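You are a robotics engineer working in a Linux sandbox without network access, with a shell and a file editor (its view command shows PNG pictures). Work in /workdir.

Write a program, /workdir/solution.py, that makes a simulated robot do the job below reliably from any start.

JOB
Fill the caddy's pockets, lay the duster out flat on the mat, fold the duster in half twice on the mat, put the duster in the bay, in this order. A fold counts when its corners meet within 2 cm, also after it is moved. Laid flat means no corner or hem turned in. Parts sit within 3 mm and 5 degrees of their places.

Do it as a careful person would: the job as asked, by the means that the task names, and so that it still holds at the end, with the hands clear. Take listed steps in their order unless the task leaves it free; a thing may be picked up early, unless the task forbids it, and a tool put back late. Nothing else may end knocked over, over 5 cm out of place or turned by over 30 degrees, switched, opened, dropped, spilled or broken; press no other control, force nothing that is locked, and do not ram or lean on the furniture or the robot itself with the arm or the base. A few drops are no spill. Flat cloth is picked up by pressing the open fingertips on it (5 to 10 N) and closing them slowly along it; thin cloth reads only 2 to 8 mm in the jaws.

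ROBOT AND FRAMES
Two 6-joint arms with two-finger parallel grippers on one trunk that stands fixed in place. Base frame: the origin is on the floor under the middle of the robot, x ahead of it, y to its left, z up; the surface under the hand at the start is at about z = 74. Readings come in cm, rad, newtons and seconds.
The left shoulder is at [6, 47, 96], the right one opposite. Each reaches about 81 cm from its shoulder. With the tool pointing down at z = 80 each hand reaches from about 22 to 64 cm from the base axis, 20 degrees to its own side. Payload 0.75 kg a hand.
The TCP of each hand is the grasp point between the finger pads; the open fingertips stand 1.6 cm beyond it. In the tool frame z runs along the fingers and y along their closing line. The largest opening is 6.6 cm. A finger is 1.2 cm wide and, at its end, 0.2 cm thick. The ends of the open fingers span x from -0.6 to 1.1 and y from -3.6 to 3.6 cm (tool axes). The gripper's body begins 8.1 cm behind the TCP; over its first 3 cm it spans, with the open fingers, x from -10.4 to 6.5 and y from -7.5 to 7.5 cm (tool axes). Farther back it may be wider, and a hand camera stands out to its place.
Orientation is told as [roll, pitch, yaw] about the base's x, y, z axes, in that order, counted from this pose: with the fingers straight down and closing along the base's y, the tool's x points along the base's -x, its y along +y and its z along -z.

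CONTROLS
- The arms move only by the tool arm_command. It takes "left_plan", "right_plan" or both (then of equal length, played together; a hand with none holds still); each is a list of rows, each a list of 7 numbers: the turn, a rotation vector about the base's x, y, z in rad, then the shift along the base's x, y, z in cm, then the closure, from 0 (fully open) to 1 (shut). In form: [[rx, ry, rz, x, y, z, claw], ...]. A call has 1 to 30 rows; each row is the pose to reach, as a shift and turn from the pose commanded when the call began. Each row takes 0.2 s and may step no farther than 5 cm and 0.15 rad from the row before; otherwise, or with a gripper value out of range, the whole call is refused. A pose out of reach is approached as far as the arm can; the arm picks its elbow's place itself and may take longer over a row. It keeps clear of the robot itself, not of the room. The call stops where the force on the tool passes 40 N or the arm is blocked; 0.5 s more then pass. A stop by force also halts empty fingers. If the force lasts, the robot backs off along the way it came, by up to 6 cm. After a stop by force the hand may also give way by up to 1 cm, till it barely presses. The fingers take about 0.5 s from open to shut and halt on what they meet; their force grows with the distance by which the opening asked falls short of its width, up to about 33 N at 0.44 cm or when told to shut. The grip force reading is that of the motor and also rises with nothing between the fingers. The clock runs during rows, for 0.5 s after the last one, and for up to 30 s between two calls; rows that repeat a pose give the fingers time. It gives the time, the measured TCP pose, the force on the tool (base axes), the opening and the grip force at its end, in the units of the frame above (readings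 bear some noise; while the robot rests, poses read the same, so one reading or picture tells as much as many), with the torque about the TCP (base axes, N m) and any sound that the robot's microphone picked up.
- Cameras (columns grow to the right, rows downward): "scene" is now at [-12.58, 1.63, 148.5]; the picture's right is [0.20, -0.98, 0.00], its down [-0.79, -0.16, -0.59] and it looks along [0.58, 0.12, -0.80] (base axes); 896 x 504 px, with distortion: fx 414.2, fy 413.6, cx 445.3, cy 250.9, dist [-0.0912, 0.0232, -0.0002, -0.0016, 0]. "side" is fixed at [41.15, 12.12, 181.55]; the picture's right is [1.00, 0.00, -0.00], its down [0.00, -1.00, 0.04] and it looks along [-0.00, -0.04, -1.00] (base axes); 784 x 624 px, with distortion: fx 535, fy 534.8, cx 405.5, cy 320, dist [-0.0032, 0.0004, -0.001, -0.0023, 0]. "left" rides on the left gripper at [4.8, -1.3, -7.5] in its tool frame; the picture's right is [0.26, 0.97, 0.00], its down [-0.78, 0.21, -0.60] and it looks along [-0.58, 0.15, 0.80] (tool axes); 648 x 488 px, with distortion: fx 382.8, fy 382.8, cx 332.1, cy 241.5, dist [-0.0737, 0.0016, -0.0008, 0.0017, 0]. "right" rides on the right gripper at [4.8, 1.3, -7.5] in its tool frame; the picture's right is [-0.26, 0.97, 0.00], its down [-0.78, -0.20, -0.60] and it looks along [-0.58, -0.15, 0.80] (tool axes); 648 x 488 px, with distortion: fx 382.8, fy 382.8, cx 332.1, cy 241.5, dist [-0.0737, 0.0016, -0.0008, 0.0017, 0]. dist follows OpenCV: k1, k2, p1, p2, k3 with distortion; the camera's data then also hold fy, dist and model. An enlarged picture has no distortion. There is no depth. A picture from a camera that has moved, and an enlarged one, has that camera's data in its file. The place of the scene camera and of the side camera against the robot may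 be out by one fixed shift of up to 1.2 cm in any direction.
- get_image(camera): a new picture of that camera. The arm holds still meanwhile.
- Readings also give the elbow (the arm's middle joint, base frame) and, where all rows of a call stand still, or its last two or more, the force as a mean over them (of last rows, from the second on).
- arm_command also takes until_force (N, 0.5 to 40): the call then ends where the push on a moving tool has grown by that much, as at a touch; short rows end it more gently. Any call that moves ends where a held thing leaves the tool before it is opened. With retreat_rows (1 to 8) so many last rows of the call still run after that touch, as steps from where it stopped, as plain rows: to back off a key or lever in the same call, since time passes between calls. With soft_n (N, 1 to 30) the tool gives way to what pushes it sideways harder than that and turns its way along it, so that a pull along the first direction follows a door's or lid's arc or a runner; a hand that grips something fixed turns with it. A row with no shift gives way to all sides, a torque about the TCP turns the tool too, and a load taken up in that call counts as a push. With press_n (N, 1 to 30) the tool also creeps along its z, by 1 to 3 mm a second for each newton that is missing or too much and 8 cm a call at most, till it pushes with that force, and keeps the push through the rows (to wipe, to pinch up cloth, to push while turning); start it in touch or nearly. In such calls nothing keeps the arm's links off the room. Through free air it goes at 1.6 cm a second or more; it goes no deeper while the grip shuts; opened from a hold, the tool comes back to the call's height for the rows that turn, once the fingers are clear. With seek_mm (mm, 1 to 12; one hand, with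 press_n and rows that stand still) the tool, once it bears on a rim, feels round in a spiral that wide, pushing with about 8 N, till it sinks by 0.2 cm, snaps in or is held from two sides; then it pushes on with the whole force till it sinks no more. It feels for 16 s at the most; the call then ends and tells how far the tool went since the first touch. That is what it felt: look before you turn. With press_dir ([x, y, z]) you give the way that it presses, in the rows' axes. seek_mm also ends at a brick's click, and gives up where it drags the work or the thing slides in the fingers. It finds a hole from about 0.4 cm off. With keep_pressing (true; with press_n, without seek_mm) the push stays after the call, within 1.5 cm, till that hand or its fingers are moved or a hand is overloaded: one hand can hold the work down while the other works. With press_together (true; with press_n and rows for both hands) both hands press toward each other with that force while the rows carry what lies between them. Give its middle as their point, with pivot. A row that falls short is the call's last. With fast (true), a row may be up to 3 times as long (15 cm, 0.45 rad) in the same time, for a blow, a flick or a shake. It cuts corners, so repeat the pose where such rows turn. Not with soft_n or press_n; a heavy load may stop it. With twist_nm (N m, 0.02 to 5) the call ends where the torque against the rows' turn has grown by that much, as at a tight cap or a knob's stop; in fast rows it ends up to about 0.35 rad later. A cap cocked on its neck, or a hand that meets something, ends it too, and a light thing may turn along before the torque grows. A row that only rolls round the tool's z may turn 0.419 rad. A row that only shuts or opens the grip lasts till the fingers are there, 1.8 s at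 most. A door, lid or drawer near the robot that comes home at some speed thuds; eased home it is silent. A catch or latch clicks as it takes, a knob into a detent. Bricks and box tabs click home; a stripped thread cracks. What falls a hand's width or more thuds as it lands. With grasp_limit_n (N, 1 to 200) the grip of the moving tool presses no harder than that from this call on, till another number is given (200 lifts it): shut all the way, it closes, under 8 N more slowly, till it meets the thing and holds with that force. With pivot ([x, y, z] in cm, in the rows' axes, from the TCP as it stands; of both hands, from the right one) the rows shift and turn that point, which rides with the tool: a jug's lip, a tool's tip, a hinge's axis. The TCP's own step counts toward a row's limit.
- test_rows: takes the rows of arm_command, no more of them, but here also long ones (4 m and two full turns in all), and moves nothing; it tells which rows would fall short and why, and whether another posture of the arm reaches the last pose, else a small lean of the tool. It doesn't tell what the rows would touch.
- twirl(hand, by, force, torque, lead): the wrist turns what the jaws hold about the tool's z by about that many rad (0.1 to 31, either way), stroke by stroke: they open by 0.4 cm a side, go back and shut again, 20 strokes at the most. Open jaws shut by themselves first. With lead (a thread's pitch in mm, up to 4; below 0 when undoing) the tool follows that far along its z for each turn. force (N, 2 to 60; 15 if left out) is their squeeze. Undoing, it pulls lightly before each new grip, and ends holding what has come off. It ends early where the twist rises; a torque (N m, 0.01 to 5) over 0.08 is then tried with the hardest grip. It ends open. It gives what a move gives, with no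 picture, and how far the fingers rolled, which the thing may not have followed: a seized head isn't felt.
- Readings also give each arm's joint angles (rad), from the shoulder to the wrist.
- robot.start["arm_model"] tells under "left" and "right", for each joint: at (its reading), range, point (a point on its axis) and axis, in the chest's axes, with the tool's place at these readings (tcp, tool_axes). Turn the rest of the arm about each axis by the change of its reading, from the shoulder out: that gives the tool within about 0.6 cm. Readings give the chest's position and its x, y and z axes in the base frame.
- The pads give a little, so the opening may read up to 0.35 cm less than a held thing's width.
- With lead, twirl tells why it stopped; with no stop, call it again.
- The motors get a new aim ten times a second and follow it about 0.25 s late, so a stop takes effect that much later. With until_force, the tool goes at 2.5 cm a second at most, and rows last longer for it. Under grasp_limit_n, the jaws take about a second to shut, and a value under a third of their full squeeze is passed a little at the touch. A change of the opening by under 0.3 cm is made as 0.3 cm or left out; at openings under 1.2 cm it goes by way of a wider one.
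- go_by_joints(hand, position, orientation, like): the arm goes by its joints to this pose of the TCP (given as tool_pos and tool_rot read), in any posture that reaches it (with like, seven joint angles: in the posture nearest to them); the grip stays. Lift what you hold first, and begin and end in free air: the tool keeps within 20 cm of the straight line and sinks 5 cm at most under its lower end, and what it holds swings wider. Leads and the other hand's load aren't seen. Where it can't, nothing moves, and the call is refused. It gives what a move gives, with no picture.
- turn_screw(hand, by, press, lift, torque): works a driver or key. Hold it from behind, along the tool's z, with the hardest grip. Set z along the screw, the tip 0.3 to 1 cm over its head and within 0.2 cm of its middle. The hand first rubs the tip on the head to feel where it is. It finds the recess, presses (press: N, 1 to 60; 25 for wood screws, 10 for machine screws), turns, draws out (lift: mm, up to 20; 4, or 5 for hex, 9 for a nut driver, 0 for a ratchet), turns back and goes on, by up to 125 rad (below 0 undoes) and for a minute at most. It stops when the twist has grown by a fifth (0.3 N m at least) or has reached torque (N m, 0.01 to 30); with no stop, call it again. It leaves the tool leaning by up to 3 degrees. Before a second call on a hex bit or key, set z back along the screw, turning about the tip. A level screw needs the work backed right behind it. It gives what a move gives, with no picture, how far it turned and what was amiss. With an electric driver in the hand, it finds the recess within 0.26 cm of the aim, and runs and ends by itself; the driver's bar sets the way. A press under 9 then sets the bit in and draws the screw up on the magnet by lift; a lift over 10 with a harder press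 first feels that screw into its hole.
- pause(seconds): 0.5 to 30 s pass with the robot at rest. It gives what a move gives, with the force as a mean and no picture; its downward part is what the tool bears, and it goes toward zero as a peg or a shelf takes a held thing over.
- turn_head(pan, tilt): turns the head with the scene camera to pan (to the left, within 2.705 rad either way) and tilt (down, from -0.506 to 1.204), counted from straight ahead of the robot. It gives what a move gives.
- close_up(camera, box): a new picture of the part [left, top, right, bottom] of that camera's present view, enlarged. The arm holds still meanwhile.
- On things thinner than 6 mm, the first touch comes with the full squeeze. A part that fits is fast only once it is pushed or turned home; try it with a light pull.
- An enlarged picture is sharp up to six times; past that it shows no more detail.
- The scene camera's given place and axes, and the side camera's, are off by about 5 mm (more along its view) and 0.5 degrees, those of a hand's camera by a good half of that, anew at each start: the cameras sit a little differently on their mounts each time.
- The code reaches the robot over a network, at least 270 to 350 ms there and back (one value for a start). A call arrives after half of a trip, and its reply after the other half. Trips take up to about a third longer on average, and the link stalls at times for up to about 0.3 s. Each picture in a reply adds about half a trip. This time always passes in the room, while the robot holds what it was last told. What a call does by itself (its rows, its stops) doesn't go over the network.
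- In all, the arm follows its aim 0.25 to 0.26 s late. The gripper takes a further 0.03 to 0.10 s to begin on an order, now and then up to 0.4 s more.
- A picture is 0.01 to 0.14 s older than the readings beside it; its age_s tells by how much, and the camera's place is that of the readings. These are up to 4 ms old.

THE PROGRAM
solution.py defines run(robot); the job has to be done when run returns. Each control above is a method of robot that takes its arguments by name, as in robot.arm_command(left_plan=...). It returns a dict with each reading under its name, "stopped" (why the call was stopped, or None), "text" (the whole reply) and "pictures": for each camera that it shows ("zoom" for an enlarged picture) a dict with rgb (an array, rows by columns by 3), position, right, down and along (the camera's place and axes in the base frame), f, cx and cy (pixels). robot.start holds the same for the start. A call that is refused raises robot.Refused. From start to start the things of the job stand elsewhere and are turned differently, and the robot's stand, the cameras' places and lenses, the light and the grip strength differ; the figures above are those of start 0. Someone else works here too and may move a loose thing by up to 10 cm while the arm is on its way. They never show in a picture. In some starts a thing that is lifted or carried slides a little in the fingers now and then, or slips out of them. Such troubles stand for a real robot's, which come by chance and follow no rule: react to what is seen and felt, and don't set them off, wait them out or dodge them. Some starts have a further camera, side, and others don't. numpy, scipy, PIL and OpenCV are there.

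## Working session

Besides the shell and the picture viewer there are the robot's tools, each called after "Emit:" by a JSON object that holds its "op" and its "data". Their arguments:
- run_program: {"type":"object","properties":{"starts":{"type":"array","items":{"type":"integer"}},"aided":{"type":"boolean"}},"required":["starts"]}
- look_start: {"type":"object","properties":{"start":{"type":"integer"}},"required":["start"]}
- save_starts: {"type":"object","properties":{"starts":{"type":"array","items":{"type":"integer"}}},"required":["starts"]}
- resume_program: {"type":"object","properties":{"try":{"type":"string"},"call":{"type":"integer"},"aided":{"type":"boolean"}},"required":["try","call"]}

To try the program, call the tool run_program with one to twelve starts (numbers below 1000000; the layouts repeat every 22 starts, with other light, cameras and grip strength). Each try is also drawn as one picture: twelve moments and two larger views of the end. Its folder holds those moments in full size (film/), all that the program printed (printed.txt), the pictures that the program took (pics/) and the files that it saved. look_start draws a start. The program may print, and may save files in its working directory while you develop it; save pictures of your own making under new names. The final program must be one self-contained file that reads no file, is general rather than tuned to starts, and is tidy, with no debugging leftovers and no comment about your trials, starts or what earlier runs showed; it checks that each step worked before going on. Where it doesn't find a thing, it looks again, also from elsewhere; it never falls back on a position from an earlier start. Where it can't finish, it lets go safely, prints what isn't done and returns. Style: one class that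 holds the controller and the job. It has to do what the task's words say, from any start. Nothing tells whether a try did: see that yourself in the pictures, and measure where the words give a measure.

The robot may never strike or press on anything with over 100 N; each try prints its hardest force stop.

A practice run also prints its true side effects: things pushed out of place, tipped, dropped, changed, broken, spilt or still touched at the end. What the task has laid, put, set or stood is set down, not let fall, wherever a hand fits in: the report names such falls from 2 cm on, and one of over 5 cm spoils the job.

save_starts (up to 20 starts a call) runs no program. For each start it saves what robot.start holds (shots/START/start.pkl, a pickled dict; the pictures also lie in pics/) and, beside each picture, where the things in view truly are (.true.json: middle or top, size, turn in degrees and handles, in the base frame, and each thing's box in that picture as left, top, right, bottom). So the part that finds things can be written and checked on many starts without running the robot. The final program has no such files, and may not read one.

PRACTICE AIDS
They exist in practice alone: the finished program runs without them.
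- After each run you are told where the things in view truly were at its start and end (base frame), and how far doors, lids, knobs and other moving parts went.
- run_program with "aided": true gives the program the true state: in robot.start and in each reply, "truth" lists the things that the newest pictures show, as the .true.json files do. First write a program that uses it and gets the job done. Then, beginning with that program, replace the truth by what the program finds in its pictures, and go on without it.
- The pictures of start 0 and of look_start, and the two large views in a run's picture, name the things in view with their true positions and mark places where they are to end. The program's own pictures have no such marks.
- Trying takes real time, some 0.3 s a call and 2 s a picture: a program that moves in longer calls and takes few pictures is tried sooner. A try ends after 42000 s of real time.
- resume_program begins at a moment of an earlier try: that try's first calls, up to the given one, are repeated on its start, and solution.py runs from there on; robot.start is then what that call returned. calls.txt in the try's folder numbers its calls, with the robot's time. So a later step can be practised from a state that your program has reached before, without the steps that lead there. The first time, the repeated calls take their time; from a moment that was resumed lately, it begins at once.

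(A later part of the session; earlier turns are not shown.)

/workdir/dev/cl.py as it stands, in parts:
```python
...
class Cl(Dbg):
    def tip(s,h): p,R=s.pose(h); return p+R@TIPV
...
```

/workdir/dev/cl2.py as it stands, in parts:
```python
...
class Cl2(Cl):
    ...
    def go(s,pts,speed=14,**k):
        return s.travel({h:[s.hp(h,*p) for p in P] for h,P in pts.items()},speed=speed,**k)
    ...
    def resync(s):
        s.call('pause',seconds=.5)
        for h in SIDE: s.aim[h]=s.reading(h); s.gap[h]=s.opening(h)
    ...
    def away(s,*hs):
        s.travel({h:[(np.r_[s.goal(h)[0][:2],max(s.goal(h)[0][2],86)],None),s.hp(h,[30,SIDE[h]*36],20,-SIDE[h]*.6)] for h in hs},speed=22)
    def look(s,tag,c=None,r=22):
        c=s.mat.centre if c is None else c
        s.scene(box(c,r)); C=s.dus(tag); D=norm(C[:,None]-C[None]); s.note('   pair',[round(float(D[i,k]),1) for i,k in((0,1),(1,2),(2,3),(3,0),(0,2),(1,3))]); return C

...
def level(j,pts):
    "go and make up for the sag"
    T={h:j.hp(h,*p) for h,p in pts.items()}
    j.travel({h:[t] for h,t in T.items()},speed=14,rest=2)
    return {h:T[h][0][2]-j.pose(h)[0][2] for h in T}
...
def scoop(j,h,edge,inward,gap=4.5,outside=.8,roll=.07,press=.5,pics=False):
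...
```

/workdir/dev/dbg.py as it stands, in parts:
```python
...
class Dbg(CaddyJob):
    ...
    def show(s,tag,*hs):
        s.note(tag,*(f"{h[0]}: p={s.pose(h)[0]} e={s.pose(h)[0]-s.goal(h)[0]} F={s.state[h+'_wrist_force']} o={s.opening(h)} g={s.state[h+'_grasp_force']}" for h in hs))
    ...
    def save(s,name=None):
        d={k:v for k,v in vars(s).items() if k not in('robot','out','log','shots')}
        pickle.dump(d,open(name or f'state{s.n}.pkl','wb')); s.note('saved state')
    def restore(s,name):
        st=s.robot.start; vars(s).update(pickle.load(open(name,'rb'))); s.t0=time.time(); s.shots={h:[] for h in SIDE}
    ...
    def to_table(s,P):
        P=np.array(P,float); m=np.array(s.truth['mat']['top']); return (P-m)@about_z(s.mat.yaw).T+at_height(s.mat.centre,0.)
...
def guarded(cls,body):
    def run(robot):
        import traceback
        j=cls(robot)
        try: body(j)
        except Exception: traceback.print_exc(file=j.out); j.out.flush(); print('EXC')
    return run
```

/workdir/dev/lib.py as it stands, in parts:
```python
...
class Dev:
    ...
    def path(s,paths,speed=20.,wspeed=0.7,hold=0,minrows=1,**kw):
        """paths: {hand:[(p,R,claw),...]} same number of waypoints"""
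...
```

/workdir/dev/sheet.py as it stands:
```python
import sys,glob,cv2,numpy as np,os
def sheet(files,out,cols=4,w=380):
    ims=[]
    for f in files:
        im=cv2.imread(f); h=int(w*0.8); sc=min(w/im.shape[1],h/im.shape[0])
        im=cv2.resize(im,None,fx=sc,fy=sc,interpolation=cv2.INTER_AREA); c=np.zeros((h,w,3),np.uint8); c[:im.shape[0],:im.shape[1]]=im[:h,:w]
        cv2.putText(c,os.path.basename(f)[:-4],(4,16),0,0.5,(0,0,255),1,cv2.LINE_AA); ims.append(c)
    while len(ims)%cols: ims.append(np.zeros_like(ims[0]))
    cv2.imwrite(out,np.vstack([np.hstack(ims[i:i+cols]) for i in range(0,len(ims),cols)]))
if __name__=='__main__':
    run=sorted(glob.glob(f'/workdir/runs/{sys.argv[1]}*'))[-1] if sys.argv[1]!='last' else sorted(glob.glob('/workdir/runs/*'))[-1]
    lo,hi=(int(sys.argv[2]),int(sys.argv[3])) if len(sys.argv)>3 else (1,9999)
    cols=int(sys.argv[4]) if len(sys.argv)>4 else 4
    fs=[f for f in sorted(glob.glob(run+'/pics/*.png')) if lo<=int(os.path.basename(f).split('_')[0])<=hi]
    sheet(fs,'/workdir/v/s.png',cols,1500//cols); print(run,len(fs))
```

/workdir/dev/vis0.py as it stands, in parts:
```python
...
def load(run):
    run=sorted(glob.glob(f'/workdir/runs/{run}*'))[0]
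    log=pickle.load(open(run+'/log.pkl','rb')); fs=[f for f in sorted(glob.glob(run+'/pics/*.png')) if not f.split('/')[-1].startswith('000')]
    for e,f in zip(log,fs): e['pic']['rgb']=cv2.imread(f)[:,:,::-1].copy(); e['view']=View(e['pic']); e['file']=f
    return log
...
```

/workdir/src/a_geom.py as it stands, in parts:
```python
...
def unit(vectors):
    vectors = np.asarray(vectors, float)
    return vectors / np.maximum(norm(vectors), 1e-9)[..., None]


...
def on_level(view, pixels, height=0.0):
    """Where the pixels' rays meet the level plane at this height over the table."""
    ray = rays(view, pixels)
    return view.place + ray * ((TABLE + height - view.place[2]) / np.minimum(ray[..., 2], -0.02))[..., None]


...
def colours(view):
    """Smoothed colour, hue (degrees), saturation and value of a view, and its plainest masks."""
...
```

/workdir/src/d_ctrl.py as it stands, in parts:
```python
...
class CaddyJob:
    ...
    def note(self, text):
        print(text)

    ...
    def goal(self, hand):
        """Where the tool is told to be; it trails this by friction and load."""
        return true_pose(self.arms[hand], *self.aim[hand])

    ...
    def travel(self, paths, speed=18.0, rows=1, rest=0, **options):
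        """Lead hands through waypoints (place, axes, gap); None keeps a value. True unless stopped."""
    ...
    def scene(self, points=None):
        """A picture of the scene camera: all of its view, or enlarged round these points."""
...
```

```bash
cd /workdir; cat dev/cl2.py; echo ------; cat dev/cl.py; echo -----; cat dev/dbg.py; echo ----; cat solution.py; cat dev/last.py
```

```text
from cl import *
def about_x(a):
    c,s=np.cos(a),np.sin(a); return np.array([[1,0,0],[0,c,-s],[0,s,c]])
class Cl2(Cl):
    def hp(s,h,xy,z,yaw,lean=0.,tilt=(0,0)):
        "carry pose; tilt = way the fingers point, as a plane vector in rad"
        t=at_height(xy,float(z)); out=unit((t-s.arms[h].shoulder)[:2])
        for a in np.arange(0,1.3,.03):
            v=np.array(tilt)+a*out; R=turn([v[1],-v[0],0])@tool_axes(yaw,lean)
            if reaches(s.arms[h],t-R@TIPV,R): return t-R@TIPV,R
        s.note('  NOREACH hp',h,t,yaw); R=tool_axes(yaw,lean); return t-R@TIPV,R
    def go(s,pts,speed=14,**k):
        return s.travel({h:[s.hp(h,*p) for p in P] for h,P in pts.items()},speed=speed,**k)
    def touch(s,T,press):
        s.travel({h:[(s.goal(h)[0]+(p-s.pose(h)[0])-press*UP,R@s.pose(h)[1].T@s.goal(h)[1])] for h,(p,R) in T.items()},speed=5,rest=1)
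    def nip(s,spots,gap=4.5,press=.6,least=0.,z=0.15):
        T={h:s.tp(h,xy,z,yaw,least) for h,(xy,yaw) in spots.items()}
        s.travel({h:[(np.r_[s.goal(h)[0][:2],max(s.goal(h)[0][2],p[2]+7)],None),(p+7*UP,R,gap),(p+1.2*UP,R)] for h,(p,R) in T.items()},rest=1)
        s.touch(T,press)
        for h in T: s.note('  down',h[0],'err',s.pose(h)[0]-T[h][0],np.degrees(T[h][1].T@turn_of(s.pose(h)[1]@T[h][1].T)),'F',s.state[h+'_wrist_force'])
        g0={h:s.goal(h)[0] for h in T}
        s.travel({h:[(None,None,g) for g in np.arange(gap-1,1.9,-1)]+[(None,None,1.4),(g0[h]+1.0*UP,None),(None,None),(None,None,0.)] for h in T})
        s.show('  nip',*T)
        s.travel({h:[(s.goal(h)[0]+1.5*UP,None)] for h in T},speed=8,rest=1); s.show('  lift',*T)
        for k in range(3):
            W=[h for h in T if s.state[h+'_grasp_force']<14]
            if not W: break
            s.travel({h:[(g0[h]+1.0*UP,None),(None,None),(None,None,1.3),(None,None,0.),(s.goal(h)[0],None)] for h in W},rest=1); s.show('  again',*W)
    def resync(s):
        s.call('pause',seconds=.5)
        for h in SIDE: s.aim[h]=s.reading(h); s.gap[h]=s.opening(h)
    def unnip(s,hs,gap=4.5,press=.6,out=None):
        T={h:(s.pose(h)[0]+(74.15-s.tip(h)[2])*UP,s.pose(h)[1]) for h in hs}
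        s.touch(T,press)
        s.travel({h:[(s.goal(h)[0]+(out[h] if out else 0),None,gap)] for h in hs},rows=4,rest=1)
        s.show('  unnip',*hs)
        s.travel({h:[(s.goal(h)[0]+8*UP,None)] for h in hs})
    def away(s,*hs):
        s.travel({h:[(np.r_[s.goal(h)[0][:2],max(s.goal(h)[0][2],86)],None),s.hp(h,[30,SIDE[h]*36],20,-SIDE[h]*.6)] for h in hs},speed=22)
    def look(s,tag,c=None,r=22):
        c=s.mat.centre if c is None else c
        s.scene(box(c,r)); C=s.dus(tag); D=norm(C[:,None]-C[None]); s.note('   pair',[round(float(D[i,k]),1) for i,k in((0,1),(1,2),(2,3),(3,0),(0,2),(1,3))]); return C

def edge_spots(j,C,il,ir,side=1.8,deep=2.9):
    e=unit((C[il]-C[ir])[:2]); n=across(e); cen=C.mean(0)
    n=n*np.sign(n@(cen-C[il])[:2]); a=heading(e)
    return {L:(C[il][:2]-side*e+deep*n,wrap(a+np.pi)),R_:(C[ir][:2]+side*e+deep*n,a)}
YY={L:-np.pi/2,R_:np.pi/2}
def toward_pass(j,w,x0,cy):
    j.go({h:[(j.tip(h),12,YY[h],.3),([x0+24,cy+SIDE[h]*w/2],27,YY[h],.3)] for h in SIDE},rest=2); j.show('up',L,R_)
    j.go({h:[([x0+x,cy+SIDE[h]*w/2],z,YY[h],.3) for x,z in((26,25),(19,21.5),(3,3.5),(0,1.))] for h in SIDE})
    j.unnip((L,R_),out={h:np.array([-2.3,0,0]) for h in SIDE}); j.away(L,R_)
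def trial(j,h,xy,yaw,gap=4.5,press=.6,roll=0.,slide=(0,0),step=1.,z=.25,lift=5,tag='',back=True):
    "roll: lowers the finger on the left of the facing way when negative"
    p,R=j.hp(h,xy,z,yaw,0.,roll*across(toward(yaw))); slide=np.r_[slide,0]
    j.travel({h:[(np.r_[j.goal(h)[0][:2],max(j.goal(h)[0][2],p[2]+6)],None),(p+5*UP,R,gap),(p+1.2*UP,R)]},rest=1)
    j.touch({h:(p,R)},press); F=j.state[h+'_wrist_force'][2]; g0=j.goal(h)[0]; t0=j.tip(h)
    gs=list(np.arange(gap-step,1.7,-step))+[1.4]
    j.travel({h:[(g0+slide*(gap-g)/gap,None,g) for g in gs]+[(g0+slide,None,.55),(None,None,0.)]})
    o=j.opening(h); t1=j.tip(h); j.move(h,g0+slide+lift*UP,speed=8,rest=1); j.glance(h)
    j.note(f'{tag} F {F} z {t0[2]-74:.2f} at',t0[:2],'moved',(t1-t0)[:2],f'o {o} lifted o {j.opening(h)} g',j.state[h+'_grasp_force'],j.truth['duster']['own_corners'])
    if back:
        j.move(h,g0+slide,speed=8); j.travel({h:[(g0,None,gap)]},rows=2); j.shift(h,5*UP)
def soft(j,spots,gap=5.5,force=5,step=.45,least=0.,z=.3,roll=0.,slide=(0,0)):
    T={h:j.tp(h,xy,z,yaw,least) if not roll else j.hp(h,xy,z,yaw,0.,roll*across(toward(yaw))) for h,(xy,yaw) in spots.items()}; slide=np.r_[slide,0]
    j.travel({h:[(np.r_[j.goal(h)[0][:2],max(j.goal(h)[0][2],p[2]+7)],None),(p+6*UP,R,gap),(p+1.5*UP,R)] for h,(p,R) in T.items()},rest=1)
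    j.touch(T,-.6); j.touch(T,0.)
    for h in T: j.note('  down',h[0],'err',j.pose(h)[0]-T[h][0],np.degrees(T[h][1].T@turn_of(j.pose(h)[1]@T[h][1].T)),'F',j.state[h+'_wrist_force'])
    gs=list(np.arange(gap-step,1.6,-step))+[1.3]
    j.travel({h:[(None,None,gap)]*4+[(j.goal(h)[0]+slide*(gap-g)/gap,None,g) for g in gs]+[(j.goal(h)[0]+slide,None,.55),(None,None,0.)] for h in T},press_n=force,press_dir=[0,0,-1])
    j.show('  soft',*T); j.note('  tips',*[j.tip(h) for h in T]); return j.state['text']
def firm(j,*hs):
    g0={h:j.goal(h)[0] for h in hs}
    j.travel({h:[(g0[h]+2.2*UP,None)] for h in hs},speed=8,rest=1); j.show('  lift',*hs)
    for k in range(3):
        W=[h for h in hs if j.state[h+'_grasp_force']<12]
        if not W: break
        j.travel({h:[(g0[h]+.7*UP,None),(None,None),(None,None,1.3),(None,None,0.),(j.goal(h)[0],None)] for h in W},rest=1); j.show('  again',*W)
def level(j,pts):
    "go and make up for the sag"
    T={h:j.hp(h,*p) for h,p in pts.items()}
    j.travel({h:[t] for h,t in T.items()},speed=14,rest=2)
    return {h:T[h][0][2]-j.pose(h)[0][2] for h in T}
def lay_pass(j,w,xf,cy,H=24.2):
    j.go({h:[(j.tip(h),10,YY[h],.3),([xf-8,cy+SIDE[h]*w/2],H+4,YY[h],.3)] for h in SIDE})
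    dz=level(j,{h:([xf+3.5,cy+SIDE[h]*w/2],H+3.,YY[h],.3) for h in SIDE}); j.show('up',L,R_); j.note('dz',dz)
    j.go({h:[([xf+x,cy+SIDE[h]*w/2],z+dz[h],YY[h],.3) for x,z in((-1,H-.5),(-H+1.5,3.),(-H-.5,1.))] for h in SIDE})
    j.unnip((L,R_),press=.3,out={h:np.array([-2.6,0,0]) for h in SIDE}); j.away(L,R_)
def fold1(j,C,cy,xe):
    cen=C.mean(0)[:2]; Cl=C[np.argsort(-C[:,1])]
    ml,mr=Cl[:2,:2].mean(0),Cl[2:,:2].mean(0); e=unit(ml-mr); a=heading(e)
    soft(j,{L:(ml-2.2*e,wrap(a+np.pi)),R_:(mr+2.2*e,a)},gap=4.5,force=4,step=.7,least=.3); firm(j,L,R_); w=norm(ml-mr)-4.4+.8; cx=(ml+mr)[0]/2
    j.go({h:[([cx+x,cy+SIDE[h]*w/2],z,YY[h],.3) for x,z in ((0,5),(0,11))] for h in SIDE},speed=10)
    dz=level(j,{h:([xe+16,cy+SIDE[h]*w/2],15.5,YY[h],.3) for h in SIDE}); j.look('tent')
    j.go({h:[([xe+x,cy+SIDE[h]*w/2],z+dz[h],YY[h],.3) for x,z in((12,12),(2,3),(0,1))] for h in SIDE},speed=10)
    j.travel({h:[(j.goal(h)[0],None,2.),(j.goal(h)[0]+[-3,0,.5],None,3.),(j.goal(h)[0]+[-4,0,7.],None,3.)] for h in SIDE},speed=8)
    j.away(L,R_)
def scoop(j,h,edge,inward,gap=4.5,outside=.8,roll=.07,press=.5,pics=False):
    yaw=j.face(h,edge,heading(across(inward))); xy=edge+(gap/2-outside)*inward; slide=np.r_[inward*gap/2,0]
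    p,R=j.hp(h,xy,.25,yaw,0.,roll*inward)
    j.travel({h:[(np.r_[j.goal(h)[0][:2],max(j.goal(h)[0][2],p[2]+6)],None),(p+6*UP,R,gap),(p+1.5*UP,R)]},rest=1)
    j.touch({h:(p,R)},-.6); j.touch({h:(p,R)},press); F=j.state[h+'_wrist_force'][2]; g0=j.goal(h)[0]; t0=j.tip(h)
    if pics: j.glance(h)
    gs=list(np.arange(gap-.75,1.7,-.75))+[1.4]; rows=[(g0+slide*(gap-g)/gap,None,g) for g in gs]+[(g0+slide,None,.55),(None,None,0.)]
    if pics: j.travel({h:rows[:2]}); j.glance(h); rows=rows[2:]
    j.travel({h:rows}); j.note(f'  scoop F {F} z {t0[2]-74:.2f} at',t0[:2],'moved',(j.tip(h)-t0)[:2],'o',j.opening(h)); firm(j,h)
    if pics: j.glance(h)
    return yaw
def feather(j,h,xy,yaw,gap=6.,step=.4,over=.04,relax=.3):
    p,R=j.tp(h,xy,.15,yaw); T={h:(p,R)}
    j.travel({h:[(np.r_[j.goal(h)[0][:2],max(j.goal(h)[0][2],p[2]+7)],None),(p+6*UP,R,gap),(p+1.5*UP,R)]},rest=1)
    j.touch(T,-.7); j.touch(T,.5); zc=j.tip(h)[2]; F=j.state[h+'_wrist_force'][2]; log=[]
    for k in range(12):
        j.shift(h,relax*UP,speed=3); log.append((round(j.tip(h)[2]-zc,2),j.state[h+'_wrist_force'][2]))
        if j.tip(h)[2]>zc+.3: break
    for k in range(14):
        j.shift(h,-.15*UP,speed=3); log.append((round(j.tip(h)[2]-zc,2),j.state[h+'_wrist_force'][2]))
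        if j.tip(h)[2]<zc+over: break
    j.note('  feather zc %.2f F'%(zc-74),F,' '.join('%.2f/%.1f'%l for l in log))
    j.travel({h:[(None,None,g) for g in list(np.arange(gap-step,1.6,-step))+[1.3,.55,0.]]}); j.show('  shut',h)
def mfold2(j,h,c,e,a,H=15.5):
    j.go({h:[(c+y*e,z,a) for y,z in ((0,5),(0,11))]},speed=10); dz=level(j,{h:(c+3*e,H,a)})[h]; j.look('tent2'); j.show('up',h)
    j.go({h:[(c+y*e,z+dz,a) for y,z in((-1,12),(-10,3.5),(-12,1.2))]},speed=10); e3=np.r_[e,0]
    j.travel({h:[(j.goal(h)[0],None,2.5),(j.goal(h)[0]-3*e3+.5*UP,None,3.5),(j.goal(h)[0]-4*e3+7*UP,None)]},speed=8)
    j.away(h); C=j.look('fold2'); j.save(); return C
def straddle(j,h,xy,yaw,gap,z,clear=3.5):
    p,R=j.tp(h,xy,z,yaw); T={h:(p,R)}
    j.travel({h:[(None,None,gap),(j.goal(h)[0]+(74+clear-j.tip(h)[2])*UP,None),(p+(clear-z)*UP,R),(p+1.2*UP,R)]},speed=8,rest=1)
    j.touch(T,-.5); j.touch(T,0); j.note('  straddle',j.tip(h),j.state[h+'_wrist_force'])
    j.travel({h:[(None,None,g) for g in list(np.arange(gap-.6,1.6,-.6))+[1.3,.55,0.]]}); j.show('  shut',h)
------
from dbg import *
TIPV=np.array([0.3,0,1.65])
class Cl(Dbg):
    def tip(s,h): p,R=s.pose(h); return p+R@TIPV
    def face(s,h,p,yaw):
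        az=heading(at_height(p,0.)-s.arms[h].shoulder); return az+wrap(yaw-az,np.pi)
    def tp(s,h,xy,z,yaw,least=0.):
        "pose with the finger tips at xy,z"
        t=at_height(xy,float(z))
        for lean in np.arange(least,1.45,.03):
            R=tool_axes(yaw,lean)
            if reaches(s.arms[h],t-R@TIPV,R): return t-R@TIPV,R
        best=min(np.arange(0,1.3,.05),key=lambda l:norm(t-21.6*tool_axes(yaw,l)[:,2]-s.arms[h].shoulder)+30*max(0,.3-inverse(s.arms[h],t-1.6*tool_axes(yaw,l)[:,2],tool_axes(yaw,l))[4]))
        s.note('  NOREACH',h,t,yaw); R=tool_axes(yaw,best); return t-R@TIPV,R
    def pinch(s,spots,gap=3.0,press=1.1,clear=7.,pics=False,steps=None):
        "spots: {hand:(xy,yaw)}"
        T={}
        for h,(xy,yaw) in spots.items():
            T[h]=s.tp(h,xy,0.15,yaw)
        s.travel({h:[(np.r_[s.goal(h)[0][:2],max(s.goal(h)[0][2],p[2]+clear)],None),(p+clear*UP,R,gap),(p+1.2*UP,R)] for h,(p,R) in T.items()},rest=1)
        s.travel({h:[(s.goal(h)[0]+(p-s.pose(h)[0])-press*UP,R@s.pose(h)[1].T@s.goal(h)[1])] for h,(p,R) in T.items()},speed=5,rest=1)
        for h in T: s.note('  down',h[0],'err',s.pose(h)[0]-T[h][0],np.degrees(T[h][1].T@turn_of(s.pose(h)[1]@T[h][1].T)),'F',s.state[h+'_wrist_force'])
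        if pics: [s.glance(h) for h in T]
        steps=steps or list(np.linspace(gap,1.5,max(2,int((gap-1.5)/.7)+1))[1:])+[0.]
        s.travel({h:[(None,None,g) for g in steps] for h in T},rest=1)
        s.show('  pinch',*T)
        if pics: [s.glance(h) for h in T]
        return {h:s.opening(h)>0.08 for h in T}
    def tryp(s,h,xy,yaw,u,**k):
        for i in range(3):
            if s.pinch({h:(xy+0.7*i*u,yaw)},**k)[h]: return True
            s.glance(h); s.letgo(h,up=4)
        raise RuntimeError('pinch failed')
    def letgo(s,*hs,gap=2.6,up=7):
        s.travel({h:[(None,None,gap)] for h in hs},rest=1)
        s.travel({h:[(s.goal(h)[0]+up*UP,None)] for h in hs})
    def carry(s,pts,speed=14,**k):
        "pts {hand:[(xy,z,yaw[,least])]}"
        return s.travel({h:[s.tp(h,*p) for p in P] for h,P in pts.items()},speed=speed,**k)
    def top(s,c,r=22): return s.side(box(c,r))
-----
import sys,time,pickle,os
from job import *
np.set_printoptions(precision=2, suppress=True, linewidth=200)
cv2.setNumThreads(1)
class Dbg(CaddyJob):
    def __init__(s,robot):
        s.out=open('log.txt','w'); s.n=0; s.t0=time.time(); s.truth={}; s.log=[]; s.tag=None
        st=robot.start
        if 'arm_model' not in st:
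            s.robot=robot; return
        s.keep(st); super().__init__(robot)
    def keep(s,r):
        for t in r.get('truth') or []: s.truth[t['name']]=t
    def call(s,c,**k):
        r=super().call(c,**k); s.n+=1; s.keep(r)
        if r.get('stopped') and 'until_force' not in k: s.note('   STOPPED '+str(r['stopped']))
        if c in('get_image','close_up'):
            P=next(iter(r['pictures'].values()))
            s.log.append(dict(n=s.n,cam=k['camera'],tag=s.tag,pic={a:b for a,b in P.items() if a!='rgb'},read={a:b for a,b in s.state.items() if a not in('pictures','text','truth')},truth=dict(s.truth),fix=s.scene_fix,arms={h:Bag(**vars(a)) for h,a in s.arms.items()},mat=s.mat,gap=dict(s.gap)))
            pickle.dump(s.log,open('log.pkl','wb'))
        return r
    def note(s,*a): print(f"[{s.n}|p{len(s.log)}|t{s.state['t']:.0f}|r{time.time()-s.t0:.0f}]",*a,file=s.out,flush=True)
    def show(s,tag,*hs):
        s.note(tag,*(f"{h[0]}: p={s.pose(h)[0]} e={s.pose(h)[0]-s.goal(h)[0]} F={s.state[h+'_wrist_force']} o={s.opening(h)} g={s.state[h+'_grasp_force']}" for h in hs))
    def side(s,pts):
        w=s.frame['side']; px=project(w,pts).reshape(-1,2); size=np.array(w.rgb.shape[1::-1])
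        lo=np.clip(px.min(0),0,size-40); hi=np.clip(px.max(0),lo+39,size)
        return s.grab('side',[int(v) for v in np.r_[lo,hi]])
    def save(s,name=None):
        d={k:v for k,v in vars(s).items() if k not in('robot','out','log','shots')}
        pickle.dump(d,open(name or f'state{s.n}.pkl','wb')); s.note('saved state')
    def restore(s,name):
        st=s.robot.start; vars(s).update(pickle.load(open(name,'rb'))); s.t0=time.time(); s.shots={h:[] for h in SIDE}
    def off(s):
        "table frame minus true frame, at the mat"
        return np.r_[s.mat.centre-np.array(s.truth['mat']['top'][:2]),0]
    def to_table(s,P):
        P=np.array(P,float); m=np.array(s.truth['mat']['top']); return (P-m)@about_z(s.mat.yaw).T+at_height(s.mat.centre,0.)
    def dus(s,tag=''):
        d=s.truth['duster']; s.note('duster',tag,d['own_corners'],'open',d['lies_open'],'top',d['top_z']); return s.to_table(d['own_corners'])
def box(c,r,h=0.):
    return at_height(np.array(c)[:2]+r*np.array([[1,1],[1,-1],[-1,1],[-1,-1.]]),h)
def loadlog(run):
    import glob
    run=sorted(glob.glob(f'/workdir/runs/{run}' if 'start' in run else f'/workdir/runs/{run}*'))[0]
    log=pickle.load(open(run+'/log.pkl','rb')); fs=[f for f in sorted(glob.glob(run+'/pics/*.png'),key=lambda f:int(os.path.basename(f).split('_')[0])) if not os.path.basename(f).startswith('000')]
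    for e,f in zip(log,fs): e['file']=f
    return log
def getview(e):
    v=view_of({**e['pic'],'rgb':cv2.imread(e['file'])[:,:,::-1].copy()}); h=e['cam']
    if h=='scene': return posed(v,v.place+e['fix'][1],e['fix'][0]@v.axes)
    if h=='side': return v
    return hand_view(e['arms'][h],Bag(view=v,reading=getread(e,h)))
def getread(e,h): return np.array(e['read'][h+'_tool_pos']),Rotation.from_euler('xyz',e['read'][h+'_tool_rot']).as_matrix()@DOWNWARD
def getpose(e,h): return true_pose(e['arms'][h],*getread(e,h))
def totable(e,P):
    m=np.array(e['truth']['mat']['top']); return (np.array(P,float)-m)@about_z(e['mat'].yaw).T+at_height(e['mat'].centre,0.)
L,R_=LEFT,RIGHT
def start_no(): 
    import re
    return int(re.search(r'start(\d+)',os.getcwd()).group(1))
def setup(j):
    f=f'/workdir/cache/{start_no()}.pkl'; os.makedirs('/workdir/cache',exist_ok=True)
    j.park(L,R_)
    if os.path.exists(f):
        j.mat,j.scene_fix,errs,j.frame['scene']=pickle.load(open(f,'rb')); j.call('turn_head',pan=-0.1,tilt=0.9)
        for h in SIDE: j.arms[h].errors=errs[h]
    else:
        assert j.find_table()
        for h in (R_,L):
            j.tag='cal'; ok=j.calibrate(h); a=j.arms[h].errors
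            j.note(h,ok,len(j.shots[h]),'%.2f'%j.refit_arm(h),np.degrees(a[:6]),a[6:12],np.degrees(a[12:])); j.park(h)
        j.frame['scene'].maps.clear()
        pickle.dump((j.mat,j.scene_fix,{h:j.arms[h].errors for h in SIDE},j.frame['scene']),open(f,'wb'))
    j.tag=None
def guarded(cls,body):
    def run(robot):
        import traceback
        j=cls(robot)
        try: body(j)
        except Exception: traceback.print_exc(file=j.out); j.out.flush(); print('EXC')
    return run
----
import sys; sys.path.insert(0,'/workdir/dev')
from cl2 import *
def body(j):
    j.restore('/workdir/runs/015_start13/state103.pkl'); j.resync(); C=j.dus(); h=R_; mat=j.mat.centre
    ml,mr=(C[2]+C[3])[:2]/2,(C[0]+C[1])[:2]/2; e=unit(ml-mr); n=across(e); m=(ml+mr)/2; a=heading(-n)
    soft(j,{h:(m+13.0*n,a)},gap=6.5,force=4,step=.6); j.glance(h); j.look('pinched',m+7*n,17)
    j.aim[h]=(j.reading(h)[0]-1.*UP,j.aim[h][1])
    j.shift(h,4.5*UP,speed=6); j.show('lift',h); j.look('lifted',m+7*n,17); j.shift(h,-3.5*UP,speed=6)
    j.move(h,gap=2.); j.shift(h,6*UP); j.away(h); j.look('released',m+7*n,17); j.save()
    j.carry({h:[(m+8*n,6,a)]})
    straddle(j,h,m+7.3*n,a,4.5,.45); j.glance(h); j.look('zip',m+7*n,17); firm(j,h)
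    mfold2(j,h,m+7.3*n,e,a)
run=guarded(Cl2,body)
import sys,glob,os; sys.path.insert(0,'/workdir/dev')
from sheet import sheet
import subprocess
run=sorted(glob.glob('/workdir/runs/*'))[-1]; n=int(sys.argv[1]); cols=int(sys.argv[2]) if len(sys.argv)>2 else 4
print(subprocess.getoutput(f'date; cut -c1-330 {run}/log.txt'))
fs=sorted(glob.glob(run+'/pics/*.png'),key=lambda f:int(os.path.basename(f).split('_')[0]))[-n:]
sheet(fs,'/workdir/v/s.png',cols,1560//cols)
```

View /workdir/start0/pics/000_scene.png

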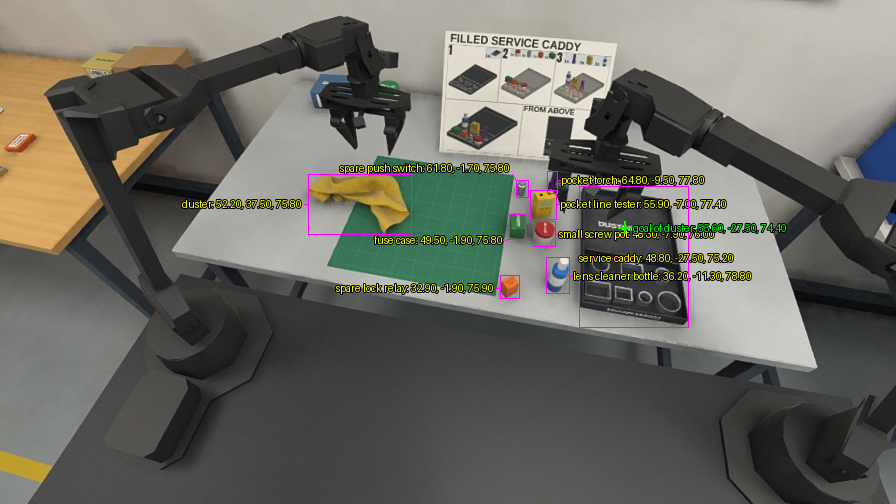

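```bash
cd /workdir; ls runs/017_start13 runs/017_start13/pics; tail -5 runs/017_start13/calls.txt; cat dev/sheet.py dev/multi.py; python3 - <<'E'
import json,glob
import numpy as np
for s in range(22):
    t=json.load(open(glob.glob(f'/workdir/shots/{s}/pics/*scene.true.json')[0]))
    t=t if isinstance(t,list) else t.get('things',t)
    for x in t:
        if x['name']=='duster' : print(s,{k:v for k,v in x.items() if k not in('name','box')})
E
```

```text
runs/017_start13:
calls.txt
film
film.png
log.pkl
log.txt
pics
printed.txt
solution.py
state117.pkl
state132.pkl

runs/017_start13/pics:
194_zoom.json
194_zoom.png
200_right.json
200_right.png
201_zoom.json
201_zoom.png
204_zoom.json
204_zoom.png
209_zoom.json
209_zoom.png
216_right.json
216_right.png
217_zoom.json
217_zoom.png
221_zoom.json
221_zoom.png
225_zoom.json
225_zoom.png
180 371.4 s close_up
181 374.9 s arm_command
182 377.5 s arm_command
183 379.5 s arm_command
184 379.9 s close_up
import sys,glob,cv2,numpy as np,os
def sheet(files,out,cols=4,w=380):
    ims=[]
    for f in files:
        im=cv2.imread(f); h=int(w*0.8); sc=min(w/im.shape[1],h/im.shape[0])
        im=cv2.resize(im,None,fx=sc,fy=sc,interpolation=cv2.INTER_AREA); c=np.zeros((h,w,3),np.uint8); c[:im.shape[0],:im.shape[1]]=im[:h,:w]
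        cv2.putText(c,os.path.basename(f)[:-4],(4,16),0,0.5,(0,0,255),1,cv2.LINE_AA); ims.append(c)
    while len(ims)%cols: ims.append(np.zeros_like(ims[0]))
    cv2.imwrite(out,np.vstack([np.hstack(ims[i:i+cols]) for i in range(0,len(ims),cols)]))
if __name__=='__main__':
    run=sorted(glob.glob(f'/workdir/runs/{sys.argv[1]}*'))[-1] if sys.argv[1]!='last' else sorted(glob.glob('/workdir/runs/*'))[-1]
    lo,hi=(int(sys.argv[2]),int(sys.argv[3])) if len(sys.argv)>3 else (1,9999)
    cols=int(sys.argv[4]) if len(sys.argv)>4 else 4
    fs=[f for f in sorted(glob.glob(run+'/pics/*.png')) if lo<=int(os.path.basename(f).split('_')[0])<=hi]
    sheet(fs,'/workdir/v/s.png',cols,1500//cols); print(run,len(fs))
import sys,glob,os; sys.path.insert(0,'/workdir/dev')
from sheet import sheet
n=int(sys.argv[1]); cols=int(sys.argv[2]); sel=sys.argv[3] if len(sys.argv)>3 else None
runs=sorted(glob.glob('/workdir/runs/*'))[-n:]; fs=[]
for r in runs:
    f=[x for x in sorted(glob.glob(r+'/pics/*.png')) if not os.path.basename(x).startswith('000')]
    if sel: f=eval('f['+sel+']')
    f=f[:cols] if n>1 else f
    fs+=f+[f[-1]]*(cols-len(f))
sheet(fs,'/workdir/v/s.png',cols,1680//cols); print(runs)
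0 {'centre': [52.2, 37.5, 75.8], 'corners': [[49.3, 48.6, 77.5], [42.3, 27.7, 74.1], [49.3, 23.4, 74.1], [53.9, 48.9, 75.7]], 'top_z': 79.7, 'own_corners': [[54.3, 45.8, 74.1], [52.8, 37.3, 74.1], [42.3, 27.7, 74.1], [60.6, 35.2, 74.1]], 'lies_open': 0.27}
1 {'centre': [46.2, 41.7, 75.7], 'corners': [[41.3, 52.5, 76.6], [40.0, 30.0, 74.1], [46.1, 27.3, 74.1], [46.0, 53.4, 74.2]], 'top_z': 79.3, 'own_corners': [[47.1, 49.8, 74.1], [47.5, 42.3, 74.1], [40.0, 30.0, 74.1], [52.2, 40.5, 75.5]], 'lies_open': 0.24}
2 {'centre': [45.1, 43.1, 75.9], 'corners': [[44.0, 54.5, 74.1], [39.1, 53.1, 75.7], [39.1, 32.3, 74.1], [46.4, 28.8, 75.1]], 'top_z': 80.2, 'own_corners': [[45.7, 51.2, 74.1], [45.2, 43.5, 74.1], [39.1, 32.3, 74.1], [51.6, 41.9, 74.4]], 'lies_open': 0.25}
3 {'centre': [52.7, 37.3, 76.1], 'corners': [[50.4, 48.3, 77.5], [44.2, 28.7, 74.1], [49.5, 23.9, 75.9], [54.9, 48.3, 75.9]], 'top_z': 79.9, 'own_corners': [[55.0, 45.1, 74.1], [53.0, 38.5, 74.1], [44.2, 28.7, 74.1], [57.8, 33.1, 76.4]], 'lies_open': 0.24}
4 {'centre': [52.9, 33.5, 76.0], 'corners': [[47.5, 44.1, 76.8], [46.0, 21.5, 74.1], [53.0, 19.1, 76.1], [49.9, 46.1, 75.7]], 'top_z': 80.2, 'own_corners': [[52.4, 42.8, 74.1], [53.0, 34.0, 74.1], [46.0, 21.5, 74.1], [61.1, 31.5, 74.1]], 'lies_open': 0.26}
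5 {'centre': [53.5, 36.7, 76.1], 'corners': [[51.0, 47.7, 76.9], [44.9, 27.5, 74.3], [55.0, 27.1, 77.2], [55.3, 49.2, 74.3]], 'top_z': 80.3, 'own_corners': [[56.6, 45.7, 74.1], [56.4, 36.4, 74.1], [46.2, 26.1, 74.1], [56.8, 31.8, 75.4]], 'lies_open': 0.22}
6 {'centre': [51.2, 34.7, 76.0], 'corners': [[48.3, 45.8, 77.0], [43.3, 24.2, 74.1], [49.6, 20.7, 74.1], [52.9, 45.8, 75.9]], 'top_z': 80.4, 'own_corners': [[53.4, 42.4, 74.1], [51.2, 35.6, 74.1], [43.3, 24.2, 74.1], [58.2, 30.8, 74.1]], 'lies_open': 0.24}
7 {'centre': [53.2, 27.9, 76.1], 'corners': [[51.6, 39.4, 76.1], [45.0, 17.7, 74.4], [49.5, 14.6, 75.9], [56.6, 39.5, 74.1]], 'top_z': 80.4, 'own_corners': [[57.1, 35.8, 74.1], [55.0, 26.6, 74.1], [46.3, 16.5, 74.1], [56.5, 23.4, 74.1]], 'lies_open': 0.22}
8 {'centre': [48.5, 27.8, 76.0], 'corners': [[50.2, 38.7, 74.1], [37.8, 19.9, 74.4], [41.3, 16.0, 74.1], [54.9, 36.5, 74.3]], 'top_z': 80.8, 'own_corners': [[53.3, 33.2, 74.1], [48.1, 28.1, 74.1], [39.0, 18.5, 74.1], [52.0, 21.5, 74.3]], 'lies_open': 0.21}
9 {'centre': [39.4, 13.9, 75.5], 'corners': [[41.6, 24.3, 75.5], [28.4, 6.7, 74.1], [31.0, 2.3, 74.1], [46.6, 13.6, 76.3]], 'top_z': 78.8, 'own_corners': [[44.1, 20.2, 74.1], [40.2, 14.9, 74.1], [29.0, 5.1, 74.1], [29.5, 14.5, 74.1]], 'lies_open': 0.28}
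10 {'centre': [38.5, 9.7, 75.9], 'corners': [[40.4, 21.2, 75.3], [26.8, 6.2, 74.1], [31.2, -1.0, 76.4], [43.8, 21.3, 74.4]], 'top_z': 80.4, 'own_corners': [[43.8, 17.6, 74.1], [40.8, 9.6, 74.1], [26.8, 6.2, 74.1], [40.3, 2.4, 75.1]], 'lies_open': 0.24}
11 {'centre': [40.7, 12.4, 75.7], 'corners': [[39.5, 23.9, 74.1], [34.6, 22.4, 75.7], [37.5, -0.5, 74.2], [42.6, -1.7, 74.1]], 'top_z': 78.9, 'own_corners': [[41.3, 20.7, 74.1], [41.4, 12.7, 74.1], [39.2, -1.1, 74.1], [45.5, 12.8, 78.3]], 'lies_open': 0.23}
12 {'centre': [49.3, 30.1, 75.7], 'corners': [[48.0, 42.5, 74.1], [43.6, 40.2, 75.8], [45.1, 16.9, 74.1], [49.7, 15.8, 75.2]], 'top_z': 78.7, 'own_corners': [[49.4, 39.1, 74.1], [49.1, 31.1, 74.1], [46.9, 16.3, 74.1], [53.1, 29.9, 78.3]], 'lies_open': 0.23}
13 {'centre': [50.4, 15.9, 75.9], 'corners': [[47.5, 27.0, 74.8], [42.3, 5.1, 75.5], [52.6, 5.9, 74.2], [52.8, 27.0, 74.5]], 'top_z': 79.4, 'own_corners': [[53.9, 23.5, 74.1], [53.9, 15.9, 74.1], [42.9, 4.3, 74.1], [55.6, 15.5, 74.6]], 'lies_open': 0.24}
14 {'centre': [43.9, 25.0, 75.7], 'corners': [[40.8, 36.3, 75.8], [36.9, 13.8, 74.1], [43.7, 11.6, 74.1], [46.1, 36.4, 74.1]], 'top_z': 78.8, 'own_corners': [[46.9, 32.7, 74.1], [45.3, 23.6, 74.1], [36.9, 13.8, 74.1], [46.8, 16.6, 75.0]], 'lies_open': 0.2}
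15 {'centre': [48.0, 26.2, 75.6], 'corners': [[47.0, 37.6, 75.4], [36.9, 17.6, 74.1], [47.2, 15.9, 74.9], [52.1, 37.9, 74.1]], 'top_z': 79.0, 'own_corners': [[52.1, 34.2, 74.1], [48.4, 26.8, 74.1], [36.9, 17.6, 74.1], [53.7, 22.4, 74.1]], 'lies_open': 0.25}
16 {'centre': [43.1, 17.9, 75.9], 'corners': [[43.4, 29.1, 77.8], [32.7, 9.8, 74.1], [37.9, 4.8, 74.1], [47.4, 29.1, 74.2]], 'top_z': 80.2, 'own_corners': [[47.3, 25.4, 74.1], [42.8, 18.2, 74.1], [32.7, 9.8, 74.1], [48.9, 13.4, 74.1]], 'lies_open': 0.24}
17 {'centre': [51.5, 41.2, 76.0], 'corners': [[48.3, 52.0, 76.0], [43.4, 31.3, 74.1], [49.2, 27.3, 74.1], [53.4, 52.9, 74.5]], 'top_z': 79.8, 'own_corners': [[54.6, 49.4, 74.1], [53.1, 41.6, 74.1], [43.4, 31.3, 74.1], [55.1, 39.3, 76.9]], 'lies_open': 0.24}
18 {'centre': [47.1, 26.7, 75.6], 'corners': [[43.7, 38.0, 76.0], [38.2, 17.1, 74.1], [43.9, 12.9, 74.1], [48.6, 38.7, 74.1]], 'top_z': 79.1, 'own_corners': [[49.7, 35.2, 74.1], [50.2, 25.8, 74.1], [38.2, 17.1, 74.1], [52.0, 23.3, 74.1]], 'lies_open': 0.24}
19 {'centre': [42.5, 11.9, 75.8], 'corners': [[39.0, 24.1, 74.1], [35.5, 21.0, 76.4], [38.5, -1.9, 75.6], [46.5, -0.9, 75.7]], 'top_z': 80.3, 'own_corners': [[41.7, 21.5, 74.1], [45.6, 11.9, 74.1], [39.5, -1.9, 74.1], [49.7, 12.2, 74.1]], 'lies_open': 0.27}
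20 {'centre': [51.0, 28.9, 76.1], 'corners': [[46.2, 39.2, 77.0], [45.2, 16.4, 74.1], [52.1, 14.4, 74.1], [50.5, 40.1, 74.1]], 'top_z': 80.9, 'own_corners': [[51.8, 36.6, 74.1], [50.9, 29.6, 74.1], [45.2, 16.4, 74.1], [56.4, 29.5, 74.1]], 'lies_open': 0.24}
21 {'centre': [53.6, 32.6, 75.6], 'corners': [[48.9, 43.4, 75.5], [47.0, 21.7, 74.1], [57.4, 23.4, 76.0], [53.9, 44.6, 75.4]], 'top_z': 78.9, 'own_corners': [[54.6, 41.4, 74.1], [53.2, 34.1, 74.1], [48.3, 20.5, 74.1], [48.6, 24.2, 75.8]], 'lies_open': 0.24}
```

```bash
cd /workdir; cat > solution.py <<'E'
import sys; sys.path.insert(0,'/workdir/dev')
from cl2 import *
def body(j):
    j.restore('/workdir/runs/017_start13/state132.pkl'); j.resync(); C=j.dus(); h=R_; mat=j.mat.centre
    v=j.scene(box([40.5,-13.9],14))
    # packet outline from the yellow silhouette
    m=colours(v); Y=((m.hue>35)&(m.hue<62)&(m.sat>.5)&(m.val>50)).astype(np.uint8)
    P=on_level(v,np.argwhere(Y)[::7,::-1].astype(float),.4)[:,:2].astype(np.float32)
    r=cv2.minAreaRect(P); B=cv2.boxPoints(r); j.note('rect',r,B)
    B=B[np.argsort(B[:,1])][:2]; edge=B.mean(0); inward=unit(np.array(r[0])-edge); j.note('edge',edge,inward)
    yaw=scoop(j,h,edge,inward,gap=4.5,outside=.8,roll=.11,pics=True); j.note('yaw',yaw)
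    t=j.tip(h)[:2]
    j.go({h:[(t+y*inward,z,yaw) for y,z in ((1,5),(5,12),(9,17),(9,20))]},speed=10); j.show('up',h); j.look('hang',t+5*inward,20); j.save()
    bay=j.to_table(j.truth['bay']['top'])[:2]; j.note('bay',bay)
    j.go({h:[(bay+[0,20],22,0.),(bay+[0,9],20,0.)]},speed=14,rest=3); j.look('over',bay,20)
    dz=level(j,{h:(bay+[0,8],17.,0.)})[h]
    j.go({h:[(bay+[0,y],z+dz,0.) for y,z in((5,14),(-4.5,4.5),(-6.3,1.8))]},speed=8); j.look('down',bay,20); j.save()
    j.travel({h:[(j.goal(h)[0],None,2.5),(j.goal(h)[0]+[0,-1.,.3],None,3.5),(j.goal(h)[0]+[0,-1.5,7],None)]},speed=6)
    j.away(h); j.look('bay',bay,15)
run=guarded(Cl2,body)
E
```

```text
(no output)
```

Emit:
{"op": "resume_program", "data": {"try": "017_start13", "call": 184, "aided": true}}

```text
start 13: the program ran to its end; ended at 414 s after 21 calls; force stops 0; side effects: none; picture: runs/018_start13/film.png
truly, at the start (base frame, cm): lens cleaner bottle middle [37.5, -38.2, 78.8], turned -21.0 degrees; pocket line tester middle [43.2, -41.3, 77.4], turned -94.0 degrees; pocket torch middle [62.9, -43.1, 77.8], turned -32.0 degrees; fuse case middle [31.1, -31.7, 75.8], turned 34.0 degrees; spare lock relay middle [45.8, -33.5, 75.9], turned 110.0 degrees; spare push switch middle [60.8, -34.4, 75.8], turned -40.0 degrees; small screw pot middle [27.8, -39.3, 76.0], turned -7.0 degrees; duster middle [50.4, 15.9, 75.9], its own corners [[53.9, 23.5, 74.1], [53.9, 15.9, 74.1], [42.9, 4.3, 74.1], [55.6, 15.5, 74.6]], 24% lying open; mat top [44.6, -11.0, 74.0], turned -90.0 degrees; bay top [50.6, -57.5, 74.4], turned -90.0 degrees; service caddy middle [43.8, -57.5, 75.2], turned -90.0 degrees
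truly, at the end (base frame, cm): lens cleaner bottle middle [37.5, -38.2, 78.8], turned -21.0 degrees; pocket line tester middle [43.2, -41.3, 77.4], turned -94.0 degrees; pocket torch middle [62.9, -43.1, 77.8], turned -32.0 degrees; fuse case middle [31.1, -31.7, 75.8], turned 34.0 degrees; spare lock relay middle [45.8, -33.5, 75.9], turned 110.0 degrees; spare push switch middle [60.8, -34.4, 75.8], turned -40.0 degrees; small screw pot middle [27.8, -39.3, 76.0], turned -7.0 degrees; duster middle [50.2, -60.0, 75.6], its own corners [[57.9, -56.3, 74.6], [57.0, -56.5, 74.5], [55.7, -54.2, 78.1], [57.0, -55.6, 75.4]], 22% lying open; mat top [44.6, -11.0, 74.0], turned -90.0 degrees; bay top [50.7, -57.5, 74.4], turned -90.0 degrees; service caddy middle [43.8, -57.5, 75.2], turned -90.0 degrees
```

```bash
cd /workdir; python3 dev/last.py 8 4
```

```text
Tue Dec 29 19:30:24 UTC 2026
[133|p0|t381|r2] duster  [[46.5, -6.2, 74.2], [46.0, -7.2, 74.1], [46.7, -5.7, 74.4], [46.1, -5.6, 74.3]] open 0.26 top 76.1
[134|p1|t381|r4] rect ((40.1982421875, -14.355280876159668), (16.321430206298828, 15.437241554260254), 7.250983238220215) [[ 31.13  -7.73]
 [ 33.08 -23.04]
 [ 49.27 -20.98]
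 [ 47.32  -5.67]]
[134|p1|t381|r4] edge [ 41.17 -22.01] [-0.13  0.99]
[141|p3|t392|r56]   scoop F 13.6 z 0.10 at [ 41.   -20.61] moved [0.52 2.05] o 0.72
[142|p3|t394|r74]   lift r: p=[ 41.15 -18.64  76.69] e=[-0.49 -0.56 -0.82] F=[2.1, 2.1, -1.6] o=0.43 g=28.4
[143|p4|t394|r77] yaw 0.12655342975226502
[144|p4|t397|r108] up r: p=[39.88 -9.84 94.89] e=[-0.09 -0.3  -0.76] F=[-1.8, -3.5, -1.3] o=0.41 g=27.9
[145|p5|t397|r111] duster hang [[47.1, -8.8, 80.5], [46.7, -10.4, 80.5], [45.3, -5.8, 82.1], [45.0, -8.2, 80.0]] open 0.09 top 95.4
[145|p5|t397|r111]    pair [1.6, 5.1, 3.2, 2.2, 3.8, 2.8]
[145|p5|t397|r111] saved state
[145|p5|t397|r111] bay [ 50.33 -57.84]
[147|p6|t402|r150] duster over [[57.1, -48.3, 80.2], [56.5, -49.7, 80.1], [55.2, -44.8, 81.9], [54.8, -47.1, 79.7]] open 0.08 top 95.1
[147|p6|t402|r150]    pair [1.5, 5.4, 3.2, 2.6, 4.3, 3.1]
[150|p7|t408|r207] duster down [[57.9, -56.4, 74.6], [57.0, -56.6, 74.5], [56.4, -54.7, 77.8], [56.9, -55.7, 75.4]] open 0.2 top 79.1
[150|p7|t408|r207]    pair [0.9, 3.9, 2.6, 1.5, 3.9, 1.3]
[150|p7|t408|r207] saved state
[153|p8|t414|r233] duster bay [[57.9, -56.3, 74.6], [57.0, -56.5, 74.5], [55.7, -54.2, 78.1], [57.0, -55.6, 75.4]] open 0.22 top 79.1
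[153|p8|t414|r233]    pair [0.9, 4.5, 3.3, 1.4, 4.6, 1.3]
```

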